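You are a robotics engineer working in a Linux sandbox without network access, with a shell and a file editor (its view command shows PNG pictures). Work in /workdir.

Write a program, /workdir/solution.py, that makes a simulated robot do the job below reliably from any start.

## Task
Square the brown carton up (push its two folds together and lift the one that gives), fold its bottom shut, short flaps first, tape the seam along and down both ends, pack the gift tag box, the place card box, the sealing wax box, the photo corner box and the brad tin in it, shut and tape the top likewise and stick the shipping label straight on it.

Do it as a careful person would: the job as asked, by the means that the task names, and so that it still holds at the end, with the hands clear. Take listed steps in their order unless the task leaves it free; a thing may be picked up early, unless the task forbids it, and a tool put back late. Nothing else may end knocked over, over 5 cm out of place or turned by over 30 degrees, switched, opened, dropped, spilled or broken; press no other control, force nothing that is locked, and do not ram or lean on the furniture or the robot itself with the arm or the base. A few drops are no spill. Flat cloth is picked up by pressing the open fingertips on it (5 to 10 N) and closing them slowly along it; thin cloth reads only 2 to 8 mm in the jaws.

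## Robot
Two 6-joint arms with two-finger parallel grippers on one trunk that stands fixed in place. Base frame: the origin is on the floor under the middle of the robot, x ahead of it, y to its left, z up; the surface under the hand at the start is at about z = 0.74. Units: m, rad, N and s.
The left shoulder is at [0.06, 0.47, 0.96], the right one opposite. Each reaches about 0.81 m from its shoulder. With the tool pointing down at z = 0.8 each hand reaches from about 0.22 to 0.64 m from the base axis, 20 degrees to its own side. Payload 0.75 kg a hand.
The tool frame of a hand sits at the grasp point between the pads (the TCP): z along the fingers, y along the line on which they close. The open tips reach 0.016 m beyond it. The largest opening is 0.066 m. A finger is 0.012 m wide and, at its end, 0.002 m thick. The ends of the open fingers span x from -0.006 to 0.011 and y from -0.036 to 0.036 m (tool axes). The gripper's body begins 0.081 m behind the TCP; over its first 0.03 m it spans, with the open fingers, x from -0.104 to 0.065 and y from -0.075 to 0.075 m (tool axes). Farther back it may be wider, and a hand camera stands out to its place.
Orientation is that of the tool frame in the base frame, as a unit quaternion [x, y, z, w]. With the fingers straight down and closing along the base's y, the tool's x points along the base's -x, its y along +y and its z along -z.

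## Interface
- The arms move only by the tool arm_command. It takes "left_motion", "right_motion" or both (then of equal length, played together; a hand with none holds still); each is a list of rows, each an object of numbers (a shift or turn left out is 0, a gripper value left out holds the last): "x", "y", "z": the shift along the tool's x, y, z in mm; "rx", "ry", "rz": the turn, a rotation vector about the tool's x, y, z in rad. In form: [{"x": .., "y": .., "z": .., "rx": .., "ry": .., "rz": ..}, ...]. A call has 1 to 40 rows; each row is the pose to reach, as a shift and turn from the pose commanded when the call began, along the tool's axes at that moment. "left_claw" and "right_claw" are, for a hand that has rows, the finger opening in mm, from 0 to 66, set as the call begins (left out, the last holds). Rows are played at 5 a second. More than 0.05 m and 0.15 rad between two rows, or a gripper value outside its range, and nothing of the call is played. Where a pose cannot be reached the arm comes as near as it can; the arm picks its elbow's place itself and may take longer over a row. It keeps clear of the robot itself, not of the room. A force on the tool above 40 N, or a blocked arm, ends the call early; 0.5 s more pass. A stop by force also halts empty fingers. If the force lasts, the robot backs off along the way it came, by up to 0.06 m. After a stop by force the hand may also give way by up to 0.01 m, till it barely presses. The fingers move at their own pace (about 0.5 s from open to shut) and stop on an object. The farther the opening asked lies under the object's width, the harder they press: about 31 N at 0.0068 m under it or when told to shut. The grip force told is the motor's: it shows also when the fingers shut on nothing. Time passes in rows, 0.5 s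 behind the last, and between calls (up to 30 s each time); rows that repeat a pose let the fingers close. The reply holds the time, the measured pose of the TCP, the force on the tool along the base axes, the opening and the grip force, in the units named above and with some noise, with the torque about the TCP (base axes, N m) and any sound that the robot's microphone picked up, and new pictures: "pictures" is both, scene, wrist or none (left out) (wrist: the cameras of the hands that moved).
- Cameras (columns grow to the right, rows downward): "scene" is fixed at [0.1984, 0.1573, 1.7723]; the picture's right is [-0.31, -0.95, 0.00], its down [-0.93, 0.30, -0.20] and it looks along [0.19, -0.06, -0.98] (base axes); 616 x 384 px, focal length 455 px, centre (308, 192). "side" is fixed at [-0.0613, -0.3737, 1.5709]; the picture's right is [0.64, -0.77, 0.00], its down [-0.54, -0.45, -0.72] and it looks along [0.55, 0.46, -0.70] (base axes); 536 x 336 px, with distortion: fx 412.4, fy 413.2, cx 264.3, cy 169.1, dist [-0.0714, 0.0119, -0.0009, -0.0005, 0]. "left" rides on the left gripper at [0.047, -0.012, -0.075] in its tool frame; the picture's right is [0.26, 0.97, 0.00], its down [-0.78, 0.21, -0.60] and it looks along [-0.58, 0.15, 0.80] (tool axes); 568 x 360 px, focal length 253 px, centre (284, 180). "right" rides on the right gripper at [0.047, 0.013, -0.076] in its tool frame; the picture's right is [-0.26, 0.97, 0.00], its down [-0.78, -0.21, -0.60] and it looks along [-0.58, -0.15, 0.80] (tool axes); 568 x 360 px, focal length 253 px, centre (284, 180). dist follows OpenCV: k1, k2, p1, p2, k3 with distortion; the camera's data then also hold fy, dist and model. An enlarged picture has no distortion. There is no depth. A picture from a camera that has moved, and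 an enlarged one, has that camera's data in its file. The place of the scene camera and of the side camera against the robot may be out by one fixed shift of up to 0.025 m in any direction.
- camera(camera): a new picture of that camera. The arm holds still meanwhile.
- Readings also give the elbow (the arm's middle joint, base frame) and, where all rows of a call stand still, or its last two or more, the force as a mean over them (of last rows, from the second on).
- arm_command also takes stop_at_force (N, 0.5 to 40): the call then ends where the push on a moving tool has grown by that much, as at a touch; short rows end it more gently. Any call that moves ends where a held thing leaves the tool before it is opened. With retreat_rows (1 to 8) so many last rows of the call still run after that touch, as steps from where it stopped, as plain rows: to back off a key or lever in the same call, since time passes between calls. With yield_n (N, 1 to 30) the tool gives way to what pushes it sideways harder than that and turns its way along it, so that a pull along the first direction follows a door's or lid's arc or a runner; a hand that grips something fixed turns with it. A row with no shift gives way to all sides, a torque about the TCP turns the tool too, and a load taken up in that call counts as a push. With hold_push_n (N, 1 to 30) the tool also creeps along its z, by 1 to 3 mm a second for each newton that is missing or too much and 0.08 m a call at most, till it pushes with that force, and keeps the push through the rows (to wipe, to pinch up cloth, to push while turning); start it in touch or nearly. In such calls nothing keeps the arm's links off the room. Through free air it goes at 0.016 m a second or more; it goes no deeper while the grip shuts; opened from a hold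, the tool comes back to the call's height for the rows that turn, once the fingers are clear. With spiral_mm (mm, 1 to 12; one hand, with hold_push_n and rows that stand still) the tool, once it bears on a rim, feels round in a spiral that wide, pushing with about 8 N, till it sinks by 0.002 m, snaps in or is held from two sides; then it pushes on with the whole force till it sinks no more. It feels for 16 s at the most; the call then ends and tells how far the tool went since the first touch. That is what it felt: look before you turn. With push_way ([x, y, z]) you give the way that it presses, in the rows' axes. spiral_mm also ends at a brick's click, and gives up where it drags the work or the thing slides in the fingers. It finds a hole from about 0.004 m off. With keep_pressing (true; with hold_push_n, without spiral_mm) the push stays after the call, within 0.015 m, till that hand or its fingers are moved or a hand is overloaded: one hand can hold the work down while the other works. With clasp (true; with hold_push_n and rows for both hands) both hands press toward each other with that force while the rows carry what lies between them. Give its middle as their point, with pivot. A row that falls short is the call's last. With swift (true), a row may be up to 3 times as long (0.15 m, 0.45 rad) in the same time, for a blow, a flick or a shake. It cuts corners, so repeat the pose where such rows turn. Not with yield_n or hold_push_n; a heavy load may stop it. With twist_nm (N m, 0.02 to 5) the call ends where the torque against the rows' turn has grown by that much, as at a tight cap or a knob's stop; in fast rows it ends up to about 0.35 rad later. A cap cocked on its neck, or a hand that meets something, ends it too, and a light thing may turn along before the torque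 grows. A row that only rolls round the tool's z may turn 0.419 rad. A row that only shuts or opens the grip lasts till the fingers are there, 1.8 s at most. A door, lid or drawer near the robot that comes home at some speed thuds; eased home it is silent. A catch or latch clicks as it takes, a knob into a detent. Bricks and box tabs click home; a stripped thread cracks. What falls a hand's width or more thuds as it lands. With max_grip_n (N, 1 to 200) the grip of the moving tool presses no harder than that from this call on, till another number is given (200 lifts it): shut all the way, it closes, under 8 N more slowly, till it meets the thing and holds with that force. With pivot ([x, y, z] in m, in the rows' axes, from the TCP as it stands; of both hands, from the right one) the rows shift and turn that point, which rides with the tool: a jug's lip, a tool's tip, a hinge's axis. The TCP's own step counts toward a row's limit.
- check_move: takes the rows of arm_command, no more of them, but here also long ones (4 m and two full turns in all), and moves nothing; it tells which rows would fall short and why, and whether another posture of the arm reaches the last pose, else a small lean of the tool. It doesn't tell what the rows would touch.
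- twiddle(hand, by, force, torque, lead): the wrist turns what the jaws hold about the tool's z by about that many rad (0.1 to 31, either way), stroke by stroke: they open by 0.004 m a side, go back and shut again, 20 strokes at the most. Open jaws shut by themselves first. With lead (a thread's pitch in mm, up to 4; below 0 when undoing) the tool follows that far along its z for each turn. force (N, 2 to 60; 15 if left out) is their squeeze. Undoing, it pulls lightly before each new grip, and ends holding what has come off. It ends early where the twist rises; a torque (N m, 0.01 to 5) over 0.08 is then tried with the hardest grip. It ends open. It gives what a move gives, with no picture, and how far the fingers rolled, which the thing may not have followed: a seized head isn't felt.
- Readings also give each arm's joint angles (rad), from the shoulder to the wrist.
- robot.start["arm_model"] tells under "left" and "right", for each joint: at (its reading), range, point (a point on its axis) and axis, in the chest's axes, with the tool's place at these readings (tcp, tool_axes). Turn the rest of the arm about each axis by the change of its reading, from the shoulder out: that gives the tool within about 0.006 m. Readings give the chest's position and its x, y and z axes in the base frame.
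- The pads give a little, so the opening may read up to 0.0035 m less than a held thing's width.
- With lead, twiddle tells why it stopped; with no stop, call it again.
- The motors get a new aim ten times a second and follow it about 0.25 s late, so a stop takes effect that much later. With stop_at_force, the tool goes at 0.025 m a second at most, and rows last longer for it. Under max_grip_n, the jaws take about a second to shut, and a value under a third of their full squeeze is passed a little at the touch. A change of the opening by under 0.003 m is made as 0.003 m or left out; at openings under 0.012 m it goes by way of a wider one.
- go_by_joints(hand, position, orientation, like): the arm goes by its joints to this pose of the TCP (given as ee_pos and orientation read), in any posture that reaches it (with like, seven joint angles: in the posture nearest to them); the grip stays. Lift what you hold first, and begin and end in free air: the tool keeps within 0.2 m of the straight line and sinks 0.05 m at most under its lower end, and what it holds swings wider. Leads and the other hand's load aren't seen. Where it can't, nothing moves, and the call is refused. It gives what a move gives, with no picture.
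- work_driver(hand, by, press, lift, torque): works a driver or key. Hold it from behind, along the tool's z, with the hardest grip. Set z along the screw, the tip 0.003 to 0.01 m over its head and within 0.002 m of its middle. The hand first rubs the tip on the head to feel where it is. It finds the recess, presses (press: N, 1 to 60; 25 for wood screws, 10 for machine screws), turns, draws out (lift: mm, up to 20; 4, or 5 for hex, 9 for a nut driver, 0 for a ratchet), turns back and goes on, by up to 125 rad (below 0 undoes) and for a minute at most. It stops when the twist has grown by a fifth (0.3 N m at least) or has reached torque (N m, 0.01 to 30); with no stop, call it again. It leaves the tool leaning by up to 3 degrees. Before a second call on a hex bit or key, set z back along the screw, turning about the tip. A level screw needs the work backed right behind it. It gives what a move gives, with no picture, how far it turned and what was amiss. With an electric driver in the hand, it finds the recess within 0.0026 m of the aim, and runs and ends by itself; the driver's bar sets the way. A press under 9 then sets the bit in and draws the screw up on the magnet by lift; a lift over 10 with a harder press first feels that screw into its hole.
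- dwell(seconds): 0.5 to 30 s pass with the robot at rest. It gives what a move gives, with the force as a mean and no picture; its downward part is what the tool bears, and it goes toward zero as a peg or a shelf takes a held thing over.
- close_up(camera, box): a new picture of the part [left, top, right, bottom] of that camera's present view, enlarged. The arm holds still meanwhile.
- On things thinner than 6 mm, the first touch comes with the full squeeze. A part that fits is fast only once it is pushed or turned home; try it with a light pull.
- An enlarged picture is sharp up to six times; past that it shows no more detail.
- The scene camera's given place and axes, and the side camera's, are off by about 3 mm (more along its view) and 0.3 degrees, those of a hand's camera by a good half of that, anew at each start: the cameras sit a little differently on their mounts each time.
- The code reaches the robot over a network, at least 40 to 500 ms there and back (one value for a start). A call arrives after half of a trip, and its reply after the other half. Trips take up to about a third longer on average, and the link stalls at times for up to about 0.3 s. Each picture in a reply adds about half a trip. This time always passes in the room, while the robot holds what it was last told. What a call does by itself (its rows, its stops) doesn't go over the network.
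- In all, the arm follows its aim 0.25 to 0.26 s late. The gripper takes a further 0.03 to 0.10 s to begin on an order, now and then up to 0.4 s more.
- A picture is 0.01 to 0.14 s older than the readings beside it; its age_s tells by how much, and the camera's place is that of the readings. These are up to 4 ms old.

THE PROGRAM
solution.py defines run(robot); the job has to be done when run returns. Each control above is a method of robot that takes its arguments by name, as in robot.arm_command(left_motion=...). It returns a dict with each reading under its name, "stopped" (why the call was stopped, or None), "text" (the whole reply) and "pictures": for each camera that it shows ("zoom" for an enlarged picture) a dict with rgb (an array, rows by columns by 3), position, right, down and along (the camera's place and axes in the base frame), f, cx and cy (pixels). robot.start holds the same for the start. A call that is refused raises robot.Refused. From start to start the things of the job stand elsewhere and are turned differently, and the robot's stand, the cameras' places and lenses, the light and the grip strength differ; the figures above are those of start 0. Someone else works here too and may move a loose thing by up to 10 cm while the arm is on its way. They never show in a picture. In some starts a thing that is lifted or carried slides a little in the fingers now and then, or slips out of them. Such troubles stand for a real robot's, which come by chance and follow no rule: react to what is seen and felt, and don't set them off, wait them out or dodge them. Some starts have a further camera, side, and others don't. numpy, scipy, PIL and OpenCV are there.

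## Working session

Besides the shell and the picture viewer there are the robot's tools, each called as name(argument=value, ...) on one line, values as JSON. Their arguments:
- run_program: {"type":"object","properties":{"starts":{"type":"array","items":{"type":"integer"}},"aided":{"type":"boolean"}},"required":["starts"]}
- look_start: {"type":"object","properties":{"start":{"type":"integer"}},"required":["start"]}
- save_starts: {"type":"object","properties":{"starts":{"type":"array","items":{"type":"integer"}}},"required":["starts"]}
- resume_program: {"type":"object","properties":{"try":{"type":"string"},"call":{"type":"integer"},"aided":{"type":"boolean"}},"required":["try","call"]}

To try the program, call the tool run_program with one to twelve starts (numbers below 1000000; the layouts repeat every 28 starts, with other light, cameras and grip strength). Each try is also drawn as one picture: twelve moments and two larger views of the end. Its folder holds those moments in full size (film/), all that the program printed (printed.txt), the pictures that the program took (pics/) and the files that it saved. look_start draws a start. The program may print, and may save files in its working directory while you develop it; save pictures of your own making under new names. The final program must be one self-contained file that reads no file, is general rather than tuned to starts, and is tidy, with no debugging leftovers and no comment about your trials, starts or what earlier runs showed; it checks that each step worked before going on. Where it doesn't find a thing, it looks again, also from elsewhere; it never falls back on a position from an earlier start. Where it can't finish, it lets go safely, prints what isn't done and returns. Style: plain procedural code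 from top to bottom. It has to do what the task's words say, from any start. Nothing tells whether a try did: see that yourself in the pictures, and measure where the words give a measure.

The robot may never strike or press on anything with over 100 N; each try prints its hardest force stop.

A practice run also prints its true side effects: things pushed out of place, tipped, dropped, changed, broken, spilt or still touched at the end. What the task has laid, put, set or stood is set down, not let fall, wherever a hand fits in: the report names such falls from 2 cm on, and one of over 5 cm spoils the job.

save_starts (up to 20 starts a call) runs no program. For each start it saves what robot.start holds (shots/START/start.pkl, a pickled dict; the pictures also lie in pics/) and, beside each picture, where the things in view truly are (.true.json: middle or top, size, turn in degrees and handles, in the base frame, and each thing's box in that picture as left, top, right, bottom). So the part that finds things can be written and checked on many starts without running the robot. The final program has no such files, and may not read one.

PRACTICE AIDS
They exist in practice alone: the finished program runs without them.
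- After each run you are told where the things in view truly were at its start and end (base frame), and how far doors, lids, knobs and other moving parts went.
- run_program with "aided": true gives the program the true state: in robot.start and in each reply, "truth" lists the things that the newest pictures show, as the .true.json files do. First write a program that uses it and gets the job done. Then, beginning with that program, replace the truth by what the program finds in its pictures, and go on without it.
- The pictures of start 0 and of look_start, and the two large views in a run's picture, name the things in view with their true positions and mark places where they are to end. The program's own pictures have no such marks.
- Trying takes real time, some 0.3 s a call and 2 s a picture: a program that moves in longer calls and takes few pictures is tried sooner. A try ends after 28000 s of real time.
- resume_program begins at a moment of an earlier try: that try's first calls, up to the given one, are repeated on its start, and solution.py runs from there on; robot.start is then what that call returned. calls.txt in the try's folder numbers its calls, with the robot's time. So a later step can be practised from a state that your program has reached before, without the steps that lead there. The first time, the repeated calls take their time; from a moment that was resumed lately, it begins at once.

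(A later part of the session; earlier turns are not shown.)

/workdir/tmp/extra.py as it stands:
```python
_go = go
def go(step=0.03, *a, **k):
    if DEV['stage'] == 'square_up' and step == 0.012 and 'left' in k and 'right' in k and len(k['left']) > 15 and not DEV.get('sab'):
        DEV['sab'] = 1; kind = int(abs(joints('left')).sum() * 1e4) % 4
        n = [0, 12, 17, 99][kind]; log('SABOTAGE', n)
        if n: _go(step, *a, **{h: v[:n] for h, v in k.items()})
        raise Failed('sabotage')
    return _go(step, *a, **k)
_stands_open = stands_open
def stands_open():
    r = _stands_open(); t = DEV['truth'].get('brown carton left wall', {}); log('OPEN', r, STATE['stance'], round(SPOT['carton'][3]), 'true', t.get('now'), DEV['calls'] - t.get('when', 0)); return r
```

run_program(starts=[202,67,142,120,179,130,123,140,97,171], aided=true)

```text
start 202: the program ran to its end; ended at 1037 s after 651 calls; force stops 0; side effects: none; picture: runs/185_start202/film.png
truly, at the start (base frame, m): brown carton middle [0.428, 0.015, 0.742], turned -76.0 degrees; gift tag box middle [0.579, 0.325, 0.759], turned -93.0 degrees; brown carton inside top [0.387, 0.005, 0.818], turned -76.0 degrees; place card box middle [0.578, 0.235, 0.76], turned -87.0 degrees; sealing wax box middle [0.444, 0.326, 0.757], turned -87.0 degrees; photo corner box middle [0.468, 0.236, 0.758], turned -93.0 degrees; brad tin middle [0.388, 0.236, 0.756], turned -90.0 degrees; shipping label middle [0.439, -0.502, 0.815], turned -94.0 degrees; order tray middle [0.493, 0.28, 0.745], turned -90.0 degrees; brown carton front bottom flap middle [0.344, -0.006, 0.742], turned to 0.0 degrees (shut 90.0, open 0.0); brown carton left bottom flap middle [0.339, 0.029, 0.748],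 turned to 0.0 degrees (shut 90.0, open 0.0); brown carton back bottom flap middle [0.38, -0.151, 0.751], turned to 0.0 degrees (shut 90.0, open 0.0); brown carton left wall middle [0.42, 0.049, 0.748], turned to 2.0 degrees (shut 90.0, open 0.0); brown carton back wall middle [0.463, -0.131, 0.751], turned to 178.0 degrees (shut 90.0, open 0.0); brown carton left top flap middle [0.5, 0.069, 0.748], turned to 0.0 degrees (shut 90.0, open 0.0); brown carton front top flap middle [0.512, 0.035, 0.742], turned to 0.0 degrees (shut 90.0, open 0.0)
truly, at the end (base frame, m): brown carton middle [0.375, 0.011, 0.742], turned -77.0 degrees; gift tag box middle [0.579, 0.325, 0.759], turned -93.0 degrees; brown carton inside top [0.334, 0.002, 0.818], turned -77.0 degrees; place card box middle [0.578, 0.235, 0.76], turned -87.0 degrees; sealing wax box middle [0.444, 0.326, 0.757], turned -87.0 degrees; photo corner box middle [0.468, 0.236, 0.758], turned -93.0 degrees; brad tin middle [0.388, 0.236, 0.756], turned -90.0 degrees; shipping label middle [0.439, -0.502, 0.815], turned -94.0 degrees; label feeder middle [0.465, -0.504, 0.777], turned -94.0 degrees
truly, parts that move: brown carton front bottom flap turns from 90 (shut) to 0 (open) degrees: 0 at the start, 0 to 0.1 on the way, 0.1 at the end; brown carton left bottom flap turns from 90 (shut) to 0 (open) degrees: 0 at the start, 0 to 0 on the way, 0 at the end; brown carton back bottom flap turns from 90 (shut) to 0 (open) degrees: 0 at the start, 0 to 0.1 on the way, 0.1 at the end; brown carton left wall turns from 90 (shut) to 0 (open) degrees: 2 at the start, 2 to 24 on the way, 3.3 at the end; brown carton back wall turns from 90 (shut) to 0 (open) degrees: 178 at the start, 156 to 178 on the way,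 176.7 at the end; brown carton left top flap turns from 90 (shut) to 0 (open) degrees: 0 at the start, 0 to 0 on the way, 0 at the end; brown carton front top flap turns from 90 (shut) to 0 (open) degrees: 0 at the start, 0 to 0.1 on the way, -0 at the end; brown carton back top flap turns from 90 (shut) to 0 (open) degrees: 0 at the start, 0 to 0.1 on the way, 0.1 at the end
FAILED square_up square_up Failed sabotage ['square_up:1464', 'open_out:1422', 'go:2783']
FAILED square_up square_up Failed the carton did not open out ['square_up:1466']
FAILED square_up square_up Failed the carton did not open out ['square_up:1466']
FAILED square_up square_up Failed the carton did not open out ['square_up:1466']
FAILED square_up square_up Failed the carton did not open out ['square_up:1466']
FAILED square_up square_up Failed the carton did not open out ['square_up:1466']

start 67: the program ran to its end; ended at 353 s after 212 calls; force stops 0; side effects: order tape gun was pushed out of place; picture: runs/185_start67/film.png
truly, at the start (base frame, m): brown carton middle [0.43, 0.09, 0.742], turned -90.0 degrees; gift tag box middle [0.304, 0.262, 0.759], turned 87.0 degrees; brown carton inside top [0.388, 0.09, 0.818], turned -90.0 degrees; place card box middle [0.304, 0.352, 0.76], turned 93.0 degrees; sealing wax box middle [0.439, 0.262, 0.757], turned 93.0 degrees; photo corner box middle [0.414, 0.352, 0.758], turned 87.0 degrees; brad tin middle [0.494, 0.352, 0.756], turned 90.0 degrees; shipping label middle [0.369, -0.461, 0.815], turned -60.0 degrees; brown carton back bottom flap middle [0.344, -0.06, 0.751], turned to 0.0 degrees (shut 90.0, open 0.0); brown carton back wall middle [0.43, -0.06, 0.751], turned to 178.0 degrees (shut 90.0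, open 0.0); order tray middle [0.389, 0.307, 0.745], turned 90.0 degrees; brown carton front bottom flap middle [0.344, 0.09, 0.742], turned to 0.0 degrees (shut 90.0, open 0.0); brown carton back top flap middle [0.517, -0.06, 0.751], turned to 0.0 degrees (shut 90.0, open 0.0); brown carton left bottom flap middle [0.348, 0.125, 0.748], turned to 0.0 degrees (shut 90.0, open 0.0); blue tape gun middle [0.453, -0.246, 0.769], turned 17.0 degrees; brown carton left wall middle [0.43, 0.125, 0.748], turned to 2.0 degrees (shut 90.0, open 0.0)
truly, at the end (base frame, m): brown carton middle [0.395, 0.041, 0.742], turned -95.0 degrees; gift tag box middle [0.304, 0.262, 0.759], turned 87.0 degrees; brown carton inside top [0.353, 0.044, 0.818], turned -95.0 degrees; place card box middle [0.304, 0.352, 0.76], turned 93.0 degrees; sealing wax box middle [0.439, 0.262, 0.757], turned 93.0 degrees; photo corner box middle [0.414, 0.352, 0.758], turned 87.0 degrees; brad tin middle [0.494, 0.352, 0.756], turned 90.0 degrees; shipping label middle [0.369, -0.461, 0.815], turned -60.0 degrees; label feeder middle [0.391, -0.448, 0.777], turned -60.0 degrees
truly, parts that move: brown carton back bottom flap turns from 90 (shut) to 0 (open) degrees: 0 at the start, 0 to 0.1 on the way, 0.1 at the end; brown carton back wall turns from 90 (shut) to 0 (open) degrees: 178 at the start, 76.2 to 178 on the way, 107.2 at the end; brown carton front bottom flap turns from 90 (shut) to 0 (open) degrees: 0 at the start, 0 to 0.3 on the way, 0.2 at the end; brown carton back top flap turns from 90 (shut) to 0 (open) degrees: 0 at the start, 0 to 0.1 on the way, 0.1 at the end; brown carton left bottom flap turns from 90 (shut) to 0 (open) degrees: 0 at the start, 0 to 0 on the way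, 0 at the end; brown carton left wall turns from 90 (shut) to 0 (open) degrees: 2 at the start, 2 to 103.8 on the way, 72.8 at the end; brown carton front top flap turns from 90 (shut) to 0 (open) degrees: 0 at the start, 0 to 0.1 on the way, 0.1 at the end; brown carton left top flap turns from 90 (shut) to 0 (open) degrees: 0 at the start, 0 to 0 on the way, 0 at the end
FAILED square_up square_up Failed sabotage ['square_up:1464', 'open_out:1422', 'go:2783']
DONE []

start 142: the program ran to its end; ended at 244 s after 157 calls; force stops 0; side effects: tee tub was pushed out of place; order tray was pushed out of place; picture: runs/185_start142/film.png
truly, at the start (base frame, m): brown carton middle [0.413, 0.141, 0.742], turned -96.0 degrees; gift tag box middle [0.502, 0.438, 0.759], turned -91.0 degrees; brown carton inside top [0.371, 0.145, 0.818], turned -96.0 degrees; place card box middle [0.505, 0.349, 0.76], turned -85.0 degrees; sealing wax box middle [0.367, 0.433, 0.757], turned -85.0 degrees; photo corner box middle [0.395, 0.344, 0.758], turned -91.0 degrees; brad tin middle [0.315, 0.341, 0.756], turned -88.0 degrees; shipping label middle [0.409, -0.374, 0.815], turned -106.0 degrees; brown carton back bottom flap middle [0.312, 0.001, 0.751], turned to 0.0 degrees (shut 90.0, open 0.0); brown carton back wall middle [0.398, -0.008, 0.751], turned to 178.0 degrees (shut 90.0, open 0.0); brown carton front bottom flap middle [0.327, 0.15, 0.742], turned to 0.0 degrees (shut 90.0, open 0.0); brown carton left bottom flap middle [0.334, 0.184, 0.748], turned to 0.0 degrees (shut 90.0, open 0.0); brown carton back top flap middle [0.484, -0.017, 0.751], turned to 0.0 degrees (shut 90.0, open 0.0); brown carton left wall middle [0.416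, 0.176, 0.748], turned to 2.0 degrees (shut 90.0, open 0.0); order tray middle [0.419, 0.39, 0.745], turned -88.0 degrees; brown carton front top flap middle [0.499, 0.133, 0.742], turned to 0.0 degrees (shut 90.0, open 0.0)
truly, at the end (base frame, m): brown carton middle [0.2, -0.734, 0.086], turned -122.0 degrees; gift tag box middle [0.526, 0.525, 0.759], turned -102.0 degrees; place card box middle [0.511, 0.437, 0.76], turned -96.0 degrees; sealing wax box middle [0.392, 0.545, 0.757], turned -96.0 degrees; photo corner box middle [0.421, 0.449, 0.758], turned -100.0 degrees; brad tin middle [0.324, 0.464, 0.756], turned -99.0 degrees; shipping label middle [0.409, -0.374, 0.815], turned -106.0 degrees; order tray middle [0.436, 0.498, 0.745], turned -100.0 degrees; label feeder middle [0.434, -0.381, 0.777], turned -106.0 degrees
truly, parts that move: brown carton back bottom flap turns from 90 (shut) to 0 (open) degrees: 0 at the start, 0 to 0.1 on the way, 0.1 at the end; brown carton back wall turns from 90 (shut) to 0 (open) degrees: 178 at the start, 104.6 to 178 on the way, 121.6 at the end; brown carton front bottom flap turns from 90 (shut) to 0 (open) degrees: 0 at the start, 0 to 2.2 on the way, 2.2 at the end; brown carton left bottom flap turns from 90 (shut) to 0 (open) degrees: 0 at the start, 0 to 1.4 on the way, 1.3 at the end; brown carton back top flap turns from 90 (shut) to 0 (open) degrees: 0 at the start, 0 to 0.2 on the way, 0.2 at the end; brown carton left wall turns from 90 (shut) to 0 (open) degrees: 2 at the start, 2 to 75.4 on the way, 71.6 at the end; brown carton front top flap turns from 90 (shut) to 0 (open) degrees: 0 at the start, 0 to 0.5 on the way, 0.3 at the end; brown carton left top flap turns from 90 (shut) to 0 (open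) degrees: 0 at the start, 0 to 1.1 on the way, 1.1 at the end
FAILED square_up square_up Failed sabotage ['square_up:1464', 'open_out:1422', 'go:2783']
FAILED square_up square_up Failed the carton is not to be seen ['square_up:1456', 'stands_open:2787', 'stands_open:1433', 'see_carton:1208']
FAILED square_up square_up Failed the carton is not to be seen ['square_up:1456', 'stands_open:2787', 'stands_open:1433', 'see_carton:1208']
FAILED square_up square_up Failed the carton is not to be seen ['square_up:1456', 'stands_open:2787', 'stands_open:1433', 'see_carton:1208']
FAILED square_up square_up Failed the carton is not to be seen ['square_up:1456', 'stands_open:2787', 'stands_open:1433', 'see_carton:1208']
FAILED square_up square_up Failed the carton is not to be seen ['square_up:1456', 'stands_open:2787', 'stands_open:1433', 'see_carton:1208']

start 120: the program ran to its end; ended at 263 s after 165 calls; force stops 0; side effects: none; picture: runs/185_start120/film.png
truly, at the start (base frame, m): brown carton middle [0.48, 0.19, 0.742], turned -90.0 degrees; gift tag box middle [0.57, 0.49, 0.759], turned -93.0 degrees; brown carton inside top [0.438, 0.19, 0.818], turned -90.0 degrees; place card box middle [0.57, 0.4, 0.76], turned -87.0 degrees; sealing wax box middle [0.435, 0.49, 0.757], turned -87.0 degrees; photo corner box middle [0.46, 0.4, 0.758], turned -93.0 degrees; brad tin middle [0.38, 0.4, 0.756], turned -90.0 degrees; shipping label middle [0.464, -0.325, 0.815], turned -90.0 degrees; brown carton back bottom flap middle [0.394, 0.04, 0.751], turned to 0.0 degrees (shut 90.0, open 0.0); brown carton back wall middle [0.48, 0.04, 0.751], turned to 178.0 degrees (shut 90.0, open 0.0); brown carton front bottom flap middle [0.394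, 0.19, 0.742], turned to 0.0 degrees (shut 90.0, open 0.0); order tray middle [0.485, 0.445, 0.745], turned -90.0 degrees; brown carton left bottom flap middle [0.398, 0.225, 0.748], turned to 0.0 degrees (shut 90.0, open 0.0); blue tape gun middle [0.496, -0.164, 0.769], turned 0.0 degrees; brown carton back top flap middle [0.567, 0.04, 0.751], turned to 0.0 degrees (shut 90.0, open 0.0); brown carton left wall middle [0.48, 0.225, 0.748], turned to 2.0 degrees (shut 90.0, open 0.0)
truly, at the end (base frame, m): brown carton middle [0.424, 0.118, 0.742], turned -94.0 degrees; gift tag box middle [0.57, 0.49, 0.759], turned -93.0 degrees; brown carton inside top [0.382, 0.121, 0.818], turned -94.0 degrees; place card box middle [0.57, 0.4, 0.76], turned -87.0 degrees; sealing wax box middle [0.435, 0.49, 0.757], turned -87.0 degrees; photo corner box middle [0.46, 0.4, 0.758], turned -93.0 degrees; brad tin middle [0.38, 0.4, 0.756], turned -90.0 degrees; shipping label middle [0.464, -0.325, 0.815], turned -90.0 degrees; order tray middle [0.485, 0.445, 0.745], turned -90.0 degrees
truly, parts that move: brown carton back bottom flap turns from 90 (shut) to 0 (open) degrees: 0 at the start, 0 to 0.1 on the way, 0.1 at the end; brown carton back wall turns from 90 (shut) to 0 (open) degrees: 178 at the start, 65.4 to 178 on the way, 107 at the end; brown carton front bottom flap turns from 90 (shut) to 0 (open) degrees: 0 at the start, 0 to 0.7 on the way, 0.7 at the end; brown carton left bottom flap turns from 90 (shut) to 0 (open) degrees: 0 at the start, 0 to 0 on the way, 0 at the end; brown carton back top flap turns from 90 (shut) to 0 (open) degrees: 0 at the start, -0.2 to 0 on the way, -0 at the end; brown carton left wall turns from 90 (shut) to 0 (open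) degrees: 2 at the start, 2 to 114.6 on the way, 73.4 at the end; brown carton front top flap turns from 90 (shut) to 0 (open) degrees: 0 at the start, 0 to 0.3 on the way, 0.2 at the end; brown carton left top flap turns from 90 (shut) to 0 (open) degrees: 0 at the start, 0 to 0 on the way, -0 at the end
FAILED square_up square_up Failed sabotage ['square_up:1464', 'open_out:1422', 'go:2783']
DONE []

start 179: the program ran to its end; ended at 247 s after 149 calls; force stops 0; side effects: none; picture: runs/185_start179/film.png
truly, at the start (base frame, m): brown carton middle [0.43, 0.09, 0.742], turned -90.0 degrees; gift tag box middle [0.304, 0.262, 0.759], turned 87.0 degrees; brown carton inside top [0.388, 0.09, 0.818], turned -90.0 degrees; place card box middle [0.304, 0.352, 0.76], turned 93.0 degrees; sealing wax box middle [0.439, 0.262, 0.757], turned 93.0 degrees; photo corner box middle [0.414, 0.352, 0.758], turned 87.0 degrees; brad tin middle [0.494, 0.352, 0.756], turned 90.0 degrees; shipping label middle [0.369, -0.461, 0.815], turned -60.0 degrees; brown carton back bottom flap middle [0.344, -0.06, 0.751], turned to 0.0 degrees (shut 90.0, open 0.0); brown carton front bottom flap middle [0.344, 0.09, 0.742], turned to 0.0 degrees (shut 90.0, open 0.0); brown carton left bottom flap middle [0.348, 0.125, 0.748], turned to 0.0 degrees (shut 90.0, open 0.0); brown carton back wall middle [0.43, -0.06, 0.751], turned to 178.0 degrees (shut 90.0, open 0.0); brown carton left wall middle [0.43, 0.125, 0.748], turned to 2.0 degrees (shut 90.0, open 0.0); order tray middle [0.389, 0.307, 0.745], turned 90.0 degrees; brown carton back top flap middle [0.517, -0.06, 0.751], turned to 0.0 degrees (shut 90.0, open 0.0); brown carton front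 top flap middle [0.517, 0.09, 0.742], turned to 0.0 degrees (shut 90.0, open 0.0)
truly, at the end (base frame, m): brown carton middle [0.354, 0.024, 0.742], turned -81.0 degrees; gift tag box middle [0.304, 0.262, 0.759], turned 87.0 degrees; brown carton inside top [0.313, 0.018, 0.818], turned -81.0 degrees; place card box middle [0.304, 0.352, 0.76], turned 93.0 degrees; sealing wax box middle [0.439, 0.262, 0.757], turned 93.0 degrees; photo corner box middle [0.414, 0.352, 0.758], turned 87.0 degrees; brad tin middle [0.494, 0.352, 0.756], turned 90.0 degrees; shipping label middle [0.369, -0.461, 0.815], turned -60.0 degrees; label feeder middle [0.391, -0.448, 0.777], turned -60.0 degrees
truly, parts that move: brown carton back bottom flap turns from 90 (shut) to 0 (open) degrees: 0 at the start, 0 to 0.1 on the way, 0.1 at the end; brown carton front bottom flap turns from 90 (shut) to 0 (open) degrees: 0 at the start, 0 to 0.7 on the way, 0.5 at the end; brown carton left bottom flap turns from 90 (shut) to 0 (open) degrees: 0 at the start, 0 to 0 on the way, 0 at the end; brown carton back wall turns from 90 (shut) to 0 (open) degrees: 178 at the start, 67.2 to 178 on the way, 107 at the end; brown carton left wall turns from 90 (shut) to 0 (open) degrees: 2 at the start, 2 to 112.8 on the way, 73 at the end; brown carton back top flap turns from 90 (shut) to 0 (open) degrees: 0 at the start, 0 to 0.1 on the way, 0.1 at the end; brown carton front top flap turns from 90 (shut) to 0 (open) degrees: 0 at the start, 0 to 0.8 on the way, 0.8 at the end; brown carton left top flap turns from 90 (shut) to 0 (open) degrees: 0 at the start, 0 to 0 on the way, 0 at the end
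FAILED square_up square_up Failed sabotage ['square_up:1464', 'open_out:1422', 'go:2783']
DONE []

start 130: the program ran to its end; ended at 206 s after 109 calls; force stops 0; side effects: none; picture: runs/185_start130/film.png
truly, at the start (base frame, m): gift tag box middle [0.343, 0.289, 0.759], turned 85.0 degrees; brown carton inside top [0.38, 0.085, 0.818], turned -113.0 degrees; place card box middle [0.347, 0.379, 0.76], turned 91.0 degrees; sealing wax box middle [0.478, 0.284, 0.757], turned 91.0 degrees; photo corner box middle [0.456, 0.375, 0.758], turned 85.0 degrees; brad tin middle [0.536, 0.372, 0.756], turned 88.0 degrees; shipping label middle [0.39, -0.417, 0.815], turned -109.0 degrees; order tray middle [0.43, 0.331, 0.745], turned 88.0 degrees; brown carton back bottom flap middle [0.281, -0.037, 0.751], turned to 0.0 degrees (shut 90.0, open 0.0); teal t-shirt middle [0.63, 0.573, 0.776], its own corners (two of the hem, then the upper outer ends) [[0.635, 0.494, 0.745], [0.627, 0.566, 0.745], [0.729, 0.623, 0.745], [0.554, 0.518, 0.745]], the middle of its top edge [0.653, 0.657, 0.749], 20% lying open; brown carton back wall middle [0.361, -0.07, 0.751], turned to 178.0 degrees (shut 90.0, open 0.0); washing tub middle [0.64, 0.57, 0.775], turned 0.0 degrees; brown carton back top flap middle [0.441, -0.103, 0.751], turned to 0.0 degrees (shut 90.0, open 0.0); brown carton front bottom flap middle [0.339, 0.102, 0.742], turned to 0.0 degrees (shut 90.0, open 0.0); brown carton left bottom flap middle [0.356, 0.133, 0.748], turned to 0.0 degrees (shut 90.0, open 0.0); brown carton left wall middle [0.432, 0.101, 0.748], turned to 2.0 degrees (shut 90.0, open 0.0)
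truly, at the end (base frame, m): brown carton middle [0.405, 0.037, 0.742], turned -87.0 degrees; gift tag box middle [0.343, 0.289, 0.759], turned 85.0 degrees; brown carton inside top [0.363, 0.035, 0.818], turned -87.0 degrees; place card box middle [0.347, 0.379, 0.76], turned 91.0 degrees; sealing wax box middle [0.478, 0.284, 0.757], turned 91.0 degrees; photo corner box middle [0.456, 0.375, 0.758], turned 85.0 degrees; brad tin middle [0.536, 0.372, 0.756], turned 88.0 degrees; shipping label middle [0.39, -0.417, 0.815], turned -109.0 degrees; label feeder middle [0.415, -0.425, 0.777], turned -109.0 degrees
truly, parts that move: brown carton back bottom flap turns from 90 (shut) to 0 (open) degrees: 0 at the start, 0 to 0.1 on the way, 0.1 at the end; brown carton back wall turns from 90 (shut) to 0 (open) degrees: 178 at the start, 62.3 to 178 on the way, 104.9 at the end; brown carton back top flap turns from 90 (shut) to 0 (open) degrees: 0 at the start, 0 to 0.1 on the way, 0.1 at the end; brown carton front bottom flap turns from 90 (shut) to 0 (open) degrees: 0 at the start, 0 to 0.3 on the way, 0.2 at the end; brown carton left bottom flap turns from 90 (shut) to 0 (open) degrees: 0 at the start, 0 to 0 on the way, 0 at the end; brown carton left wall turns from 90 (shut) to 0 (open) degrees: 2 at the start, 2 to 117.7 on the way, 75.1 at the end; brown carton front top flap turns from 90 (shut) to 0 (open) degrees: 0 at the start, 0 to 0.5 on the way, 0.5 at the end; brown carton left top flap turns from 90 (shut) to 0 (open) degrees: 0 at the start, 0 to 0 on the way, 0 at the end
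FAILED square_up square_up Failed sabotage ['square_up:1464', 'open_out:1422', 'go:2783']
DONE []

start 123: the program ran to its end; ended at 1111 s after 639 calls; force stops 0; side effects: none; picture: runs/185_start123/film.png
truly, at the start (base frame, m): brown carton middle [0.43, 0.09, 0.742], turned -90.0 degrees; gift tag box middle [0.304, 0.262, 0.759], turned 87.0 degrees; brown carton inside top [0.388, 0.09, 0.818], turned -90.0 degrees; place card box middle [0.304, 0.352, 0.76], turned 93.0 degrees; sealing wax box middle [0.439, 0.262, 0.757], turned 93.0 degrees; photo corner box middle [0.414, 0.352, 0.758], turned 87.0 degrees; brad tin middle [0.494, 0.352, 0.756], turned 90.0 degrees; shipping label middle [0.369, -0.461, 0.815], turned -60.0 degrees; brown carton back bottom flap middle [0.344, -0.06, 0.751], turned to 0.0 degrees (shut 90.0, open 0.0); brown carton back wall middle [0.43, -0.06, 0.751], turned to 178.0 degrees (shut 90.0, open 0.0); brown carton front bottom flap middle [0.344, 0.09, 0.742], turned to 0.0 degrees (shut 90.0, open 0.0); brown carton left bottom flap middle [0.348, 0.125, 0.748], turned to 0.0 degrees (shut 90.0, open 0.0); brown carton back top flap middle [0.517, -0.06, 0.751], turned to 0.0 degrees (shut 90.0, open 0.0); brown carton left wall middle [0.43, 0.125, 0.748], turned to 2.0 degrees (shut 90.0, open 0.0); brown carton front top flap middle [0.517, 0.09, 0.742], turned to 0.0 degrees (shut 90.0, open 0.0); order tray middle [0.389, 0.307, 0.745], turned 90.0 degrees
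truly, at the end (base frame, m): brown carton middle [0.35, 0.067, 0.742], turned -81.0 degrees; gift tag box middle [0.304, 0.263, 0.759], turned 87.0 degrees; brown carton inside top [0.309, 0.06, 0.818], turned -81.0 degrees; place card box middle [0.304, 0.352, 0.76], turned 93.0 degrees; sealing wax box middle [0.439, 0.262, 0.757], turned 93.0 degrees; photo corner box middle [0.414, 0.352, 0.758], turned 87.0 degrees; brad tin middle [0.494, 0.352, 0.756], turned 90.0 degrees; shipping label middle [0.369, -0.461, 0.815], turned -60.0 degrees; label feeder middle [0.391, -0.448, 0.777], turned -60.0 degrees
truly, parts that move: brown carton back bottom flap turns from 90 (shut) to 0 (open) degrees: 0 at the start, 0 to 0.1 on the way, 0.1 at the end; brown carton back wall turns from 90 (shut) to 0 (open) degrees: 178 at the start, 155.4 to 178 on the way, 176.7 at the end; brown carton front bottom flap turns from 90 (shut) to 0 (open) degrees: 0 at the start, 0 to 0.6 on the way, 0.4 at the end; brown carton left bottom flap turns from 90 (shut) to 0 (open) degrees: 0 at the start, 0 to 0 on the way, 0 at the end; brown carton back top flap turns from 90 (shut) to 0 (open) degrees: 0 at the start, 0 to 0.1 on the way, 0.1 at the end; brown carton left wall turns from 90 (shut) to 0 (open) degrees: 2 at the start, 2 to 24.6 on the way, 3.3 at the end; brown carton front top flap turns from 90 (shut) to 0 (open) degrees: 0 at the start, 0 to 0.1 on the way, 0.1 at the end; brown carton left top flap turns from 90 (shut) to 0 (open) degrees: 0 at the start, 0 to 0 on the way, 0 at the end
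FAILED square_up square_up Failed sabotage ['square_up:1464', 'open_out:1422', 'go:2783']
FAILED square_up square_up Failed the carton did not open out ['square_up:1466']
FAILED square_up square_up Failed the carton did not open out ['square_up:1466']
FAILED square_up square_up Failed the carton did not open out ['square_up:1466']
FAILED square_up square_up Failed the carton did not open out ['square_up:1466']
FAILED square_up square_up Failed the carton did not open out ['square_up:1466']

start 140: the program ran to its end; ended at 141 s after 86 calls; force stops 0; side effects: none; picture: runs/185_start140/film.png
truly, at the start (base frame, m): brown carton middle [0.39, 0.1, 0.742], turned -76.0 degrees; gift tag box middle [0.537, 0.411, 0.759], turned -97.0 degrees; brown carton inside top [0.349, 0.089, 0.818], turned -76.0 degrees; place card box middle [0.531, 0.321, 0.76], turned -91.0 degrees; sealing wax box middle [0.402, 0.42, 0.757], turned -91.0 degrees; photo corner box middle [0.421, 0.329, 0.758], turned -97.0 degrees; brad tin middle [0.341, 0.334, 0.756], turned -94.0 degrees; shipping label middle [0.472, -0.36, 0.815], turned -111.0 degrees; brown carton back bottom flap middle [0.344, -0.067, 0.751], turned to 0.0 degrees (shut 90.0, open 0.0); brown carton front bottom flap middle [0.306, 0.078, 0.742], turned to 0.0 degrees (shut 90.0, open 0.0); brown carton back wall middle [0.427, -0.046, 0.751], turned to 178.0 degrees (shut 90.0, open 0.0); brown carton left bottom flap middle [0.301, 0.113, 0.748], turned to 0.0 degrees (shut 90.0, open 0.0); brown carton left wall middle [0.381, 0.134, 0.748], turned to 2.0 degrees (shut 90.0, open 0.0); brown carton back top flap middle [0.511, -0.024, 0.751], turned to 0.0 degrees (shut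 90.0, open 0.0); brown carton front top flap middle [0.474, 0.121, 0.742], turned to 0.0 degrees (shut 90.0, open 0.0); brown carton left top flap middle [0.461, 0.154, 0.748], turned to 0.0 degrees (shut 90.0, open 0.0)
truly, at the end (base frame, m): brown carton middle [0.522, -0.146, 0.795], turned -85.0 degrees; gift tag box middle [0.537, 0.411, 0.759], turned -97.0 degrees; brown carton inside top [0.486, -0.144, 0.875], turned -85.0 degrees; place card box middle [0.531, 0.321, 0.76], turned -91.0 degrees; sealing wax box middle [0.402, 0.42, 0.757], turned -91.0 degrees; photo corner box middle [0.421, 0.329, 0.758], turned -97.0 degrees; brad tin middle [0.341, 0.334, 0.756], turned -94.0 degrees; shipping label middle [0.472, -0.36, 0.815], turned -111.0 degrees
truly, parts that move: brown carton back bottom flap turns from 90 (shut) to 0 (open) degrees: 0 at the start, 0 to 0 on the way, 0 at the end; brown carton front bottom flap turns from 90 (shut) to 0 (open) degrees: 0 at the start, 0 to 0.8 on the way, 0.8 at the end; brown carton back wall turns from 90 (shut) to 0 (open) degrees: 178 at the start, 91.8 to 178 on the way, 140.8 at the end; brown carton left bottom flap turns from 90 (shut) to 0 (open) degrees: 0 at the start, 0 to 0 on the way, -0 at the end; brown carton left wall turns from 90 (shut) to 0 (open) degrees: 2 at the start, 2 to 88.2 on the way, 39.2 at the end; brown carton back top flap turns from 90 (shut) to 0 (open) degrees: 0 at the start, 0 to 0 on the way, 0 at the end; brown carton front top flap turns from 90 (shut) to 0 (open) degrees: 0 at the start, 0 to 1.2 on the way, 1.2 at the end; brown carton left top flap turns from 90 (shut) to 0 (open) degrees: 0 at the start, 0 to 0 on the way, -0 at the end
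FAILED square_up square_up Failed sabotage ['square_up:1464', 'open_out:1422', 'go:2783']
DONE []

start 97: the program ran to its end; ended at 172 s after 98 calls; force stops 0; side effects: none; picture: runs/185_start97/film.png
truly, at the start (base frame, m): brown carton middle [0.48, 0.09, 0.742], turned -90.0 degrees; gift tag box middle [0.57, 0.39, 0.759], turned -93.0 degrees; brown carton inside top [0.438, 0.09, 0.818], turned -90.0 degrees; place card box middle [0.57, 0.3, 0.76], turned -87.0 degrees; sealing wax box middle [0.435, 0.39, 0.757], turned -87.0 degrees; photo corner box middle [0.46, 0.3, 0.758], turned -93.0 degrees; brad tin middle [0.38, 0.3, 0.756], turned -90.0 degrees; shipping label middle [0.464, -0.425, 0.815], turned -90.0 degrees; brown carton back bottom flap middle [0.394, -0.06, 0.751], turned to 0.0 degrees (shut 90.0, open 0.0); order tray middle [0.485, 0.345, 0.745], turned -90.0 degrees; brown carton back wall middle [0.481, -0.06, 0.751], turned to 178.0 degrees (shut 90.0, open 0.0); brown carton front bottom flap middle [0.394, 0.09, 0.742], turned to 0.0 degrees (shut 90.0, open 0.0); brown carton left bottom flap middle [0.398, 0.125, 0.748], turned to 0.0 degrees (shut 90.0, open 0.0); brown carton left wall middle [0.48, 0.125, 0.748], turned to 2.0 degrees (shut 90.0, open 0.0); brown carton back top flap middle [0.567, -0.06, 0.751], turned to 0.0 degrees (shut 90.0, open 0.0); brown carton front top flap middle [0.567, 0.09, 0.742], turned to 0.0 degrees (shut 90.0, open 0.0)
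truly, at the end (base frame, m): brown carton middle [0.398, 0.019, 0.742], turned -86.0 degrees; gift tag box middle [0.57, 0.39, 0.759], turned -93.0 degrees; brown carton inside top [0.356, 0.016, 0.818], turned -86.0 degrees; place card box middle [0.57, 0.3, 0.76], turned -87.0 degrees; sealing wax box middle [0.435, 0.39, 0.757], turned -87.0 degrees; photo corner box middle [0.46, 0.3, 0.758], turned -93.0 degrees; brad tin middle [0.38, 0.3, 0.756], turned -90.0 degrees; shipping label middle [0.464, -0.425, 0.815], turned -90.0 degrees; label feeder middle [0.49, -0.425, 0.777], turned -90.0 degrees
truly, parts that move: brown carton back bottom flap turns from 90 (shut) to 0 (open) degrees: 0 at the start, 0 to 0.1 on the way, 0.1 at the end; brown carton back wall turns from 90 (shut) to 0 (open) degrees: 178 at the start, 79.9 to 178 on the way, 107.7 at the end; brown carton front bottom flap turns from 90 (shut) to 0 (open) degrees: 0 at the start, 0 to 0.9 on the way, 0.4 at the end; brown carton left bottom flap turns from 90 (shut) to 0 (open) degrees: 0 at the start, 0 to 0 on the way, -0 at the end; brown carton left wall turns from 90 (shut) to 0 (open) degrees: 2 at the start, 2 to 100.1 on the way, 72.3 at the end; brown carton back top flap turns from 90 (shut) to 0 (open) degrees: 0 at the start, 0 to 0.1 on the way, 0.1 at the end; brown carton front top flap turns from 90 (shut) to 0 (open) degrees: 0 at the start, 0 to 0.8 on the way, 0.8 at the end; brown carton left top flap turns from 90 (shut) to 0 (open) degrees: 0 at the start, 0 to 0 on the way, 0 at the end
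FAILED square_up square_up Failed sabotage ['square_up:1464', 'open_out:1422', 'go:2783']
DONE []

start 171: the program ran to its end; ended at 340 s after 207 calls; force stops 5, the hardest at 40 N; side effects: none; picture: runs/185_start171/film.png
truly, at the start (base frame, m): brown carton middle [0.384, 0.128, 0.742], turned -77.0 degrees; gift tag box middle [0.52, 0.437, 0.759], turned -92.0 degrees; brown carton inside top [0.343, 0.118, 0.818], turned -77.0 degrees; place card box middle [0.522, 0.347, 0.76], turned -86.0 degrees; sealing wax box middle [0.385, 0.434, 0.757], turned -86.0 degrees; photo corner box middle [0.412, 0.344, 0.758], turned -92.0 degrees; brad tin middle [0.332, 0.342, 0.756], turned -89.0 degrees; shipping label middle [0.397, -0.362, 0.815], turned -98.0 degrees; brown carton back bottom flap middle [0.334, -0.038, 0.751], turned to 0.0 degrees (shut 90.0, open 0.0); brown carton front bottom flap middle [0.3, 0.108, 0.742], turned to 0.0 degrees (shut 90.0, open 0.0); brown carton back wall middle [0.418, -0.018, 0.751], turned to 178.0 degrees (shut 90.0, open 0.0); brown carton left bottom flap middle [0.296, 0.143, 0.748], turned to 0.0 degrees (shut 90.0, open 0.0); brown carton left wall middle [0.376, 0.162, 0.748], turned to 2.0 degrees (shut 90.0, open 0.0); brown carton back top flap middle [0.502, 0.002, 0.751], turned to 0.0 degrees (shut 90.0, open 0.0); blue tape gun middle [0.41, -0.184, 0.769], turned -11.0 degrees; brown carton front top flap middle [0.468, 0.148, 0.742], turned to 0.0 degrees (shut 90.0, open 0.0)
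truly, at the end (base frame, m): brown carton middle [0.36, 0.196, 0.749], turned -73.0 degrees; gift tag box middle [0.524, 0.431, 0.759], turned -89.0 degrees; brown carton inside top [0.321, 0.179, 0.825], turned -73.0 degrees; place card box middle [0.531, 0.341, 0.76], turned -83.0 degrees; sealing wax box middle [0.39, 0.421, 0.757], turned -83.0 degrees; photo corner box middle [0.416, 0.353, 0.758], turned -68.0 degrees; brad tin middle [0.341, 0.33, 0.756], turned -84.0 degrees; shipping label middle [0.397, -0.362, 0.815], turned -98.0 degrees; label feeder middle [0.423, -0.366, 0.777], turned -98.0 degrees
truly, parts that move: brown carton back bottom flap turns from 90 (shut) to 0 (open) degrees: 0 at the start, 0 to 0.1 on the way, 0.1 at the end; brown carton front bottom flap turns from 90 (shut) to 0 (open) degrees: 0 at the start, 0 to 1.2 on the way, 1.2 at the end; brown carton back wall turns from 90 (shut) to 0 (open) degrees: 178 at the start, 98.6 to 178 on the way, 154.2 at the end; brown carton left bottom flap turns from 90 (shut) to 0 (open) degrees: 0 at the start, 0 to 0 on the way, -0 at the end; brown carton left wall turns from 90 (shut) to 0 (open) degrees: 2 at the start, 2 to 81.4 on the way, 25.8 at the end; brown carton back top flap turns from 90 (shut) to 0 (open) degrees: 0 at the start, 0 to 0 on the way, 0 at the end; brown carton front top flap turns from 90 (shut) to 0 (open) degrees: 0 at the start, 0 to 1 on the way, 1 at the end; brown carton left top flap turns from 90 (shut) to 0 (open) degrees: 0 at the start, 0 to 0.1 on the way, 0.1 at the end
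FAILED square_up square_up Failed sabotage ['square_up:1464', 'open_out:1422', 'go:2783']
FAILED square_up square_up Failed stopped in row 4 (left hand): the force on the tool passed its limit at 40 N (th ['square_up:1464', 'open_out:1422', 'go:2784', 'go:445', 'play:2676', 'play:403', 'carry_on:416']
FAILED square_up square_up Failed stopped in row 2 (left hand): the force on the tool passed its limit at 40 N (th ['square_up:1464', 'open_out:1422', 'go:2784', 'go:445', 'play:2676', 'play:403', 'carry_on:416']
FAILED square_up square_up Failed stopped in row 2 (left hand): the force on the tool passed its limit at 40 N (th ['square_up:1464', 'open_out:1422', 'go:2784', 'go:445', 'play:2676', 'play:403', 'carry_on:416']
FAILED square_up square_up Failed stopped in row 3 (left hand): the force on the tool passed its limit at 40 N (th ['square_up:1464', 'open_out:1398', 'let_down:543', 'go:2784', 'go:445', 'play:2676', 'play:403', 'carry_on:416']
FAILED square_up square_up Failed stopped in row 3 (left hand): the force on the tool passed its limit at 40 N (th ['square_up:1464', 'open_out:1398', 'let_down:543', 'go:2784', 'go:445', 'play:2676', 'play:403', 'carry_on:416']
```

```bash
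cd /workdir && ls && diff src/p5_carton.py src_bak_183/p5_carton.py; for f in src/*.py; do cmp $f src_bak_183/$(basename $f); done; ls tmp/extra.py; cat mk
```

```text
__pycache__
dev
lg
lq
mc
mk
pics
runs
sh
shots
sm
solution.py
src
src_bak_128
src_bak_162
src_bak_167
src_bak_173
src_bak_175
src_bak_180
src_bak_181
src_bak_183
start0
tmp
150c150
<         spot, start = np.r_[at(spot, 0.075 * np.cos(start * DEG) - 0.07, 0, 0)[:2], spot[2]], start - 7
---
>         spot = np.r_[at(spot, 0.075 * np.cos(start * DEG) - 0.07, 0, 0)[:2], spot[2]]
197,198c197
<     angles = np.r_[np.arange(start or 29, 88, 3), 89]
<     go(0.012, **hands(angles, np.interp(angles, (40, 80), (10 if start else 4, 4))))
---
>     go(0.012, **hands(np.r_[np.arange(start or 29, 94, 3), 95], 4))
200c199
<     go(0.015, right=hands([*range(95, 141, 5), 140, *range(135, 94, -5)], 2)['right']
---
>     go(0.015, right=hands([*range(100, 141, 5), 140, *range(135, 94, -5)], 2)['right']
205,207c204
<     """See how the carton is: flat, partly open, or well open, which is what this tells.
< 
<     From far above, the first two look much alike, so a hand's camera is asked as well."""
---
>     """See how the carton is: flat, partly open, or well open, which is what this tells."""
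210,217c207
<         if seen[3] > 70:
<             return True
<         pictures = [look_at(around(seen, 0.2, 0.9), 0), look_down(seen)][::-1]
<         park()
<         seen = max((fit_carton(pictures, 'lying', np.r_[seen[:3], wall, np.zeros(4)], 0, 0) for wall in (5, 25, 45, 65)),
<                    key=lambda fit: fit[2])[0]
<         expect_carton('lying' if seen[3] > 12 else 'flat', seen, np.zeros(4), seen[3])
<         if seen[3] > 12:
---
>         if seen[3] > 10:
218a209
>         expect_carton('flat', seen)
src/p5_carton.py src_bak_183/p5_carton.py differ: byte 7084, line 150
tmp/extra.py
#!/bin/bash
# ./mk final | ./mk [until: stage name or number of steps]   (dev build; resume finds its mark by the clock)
cd /workdir
if [ "$1" = final ]; then cat src/p*.py > solution.py
else cat src/p*.py dev/dbg.py > solution.py; [ -f tmp/extra.py ] && cat tmp/extra.py >> solution.py; echo "UNTIL = '$1'" >> solution.py; fi
python3 -m py_compile solution.py && python3 -m pyflakes solution.py 2>/dev/null | grep -v "imported but unused\|redefinition" | head; true
cat src/p*.py | grep -oE "^(def [a-z_]+|[A-Z_]+ =)" | sort | uniq -d | sed 's/^/DUPLICATE /'
```

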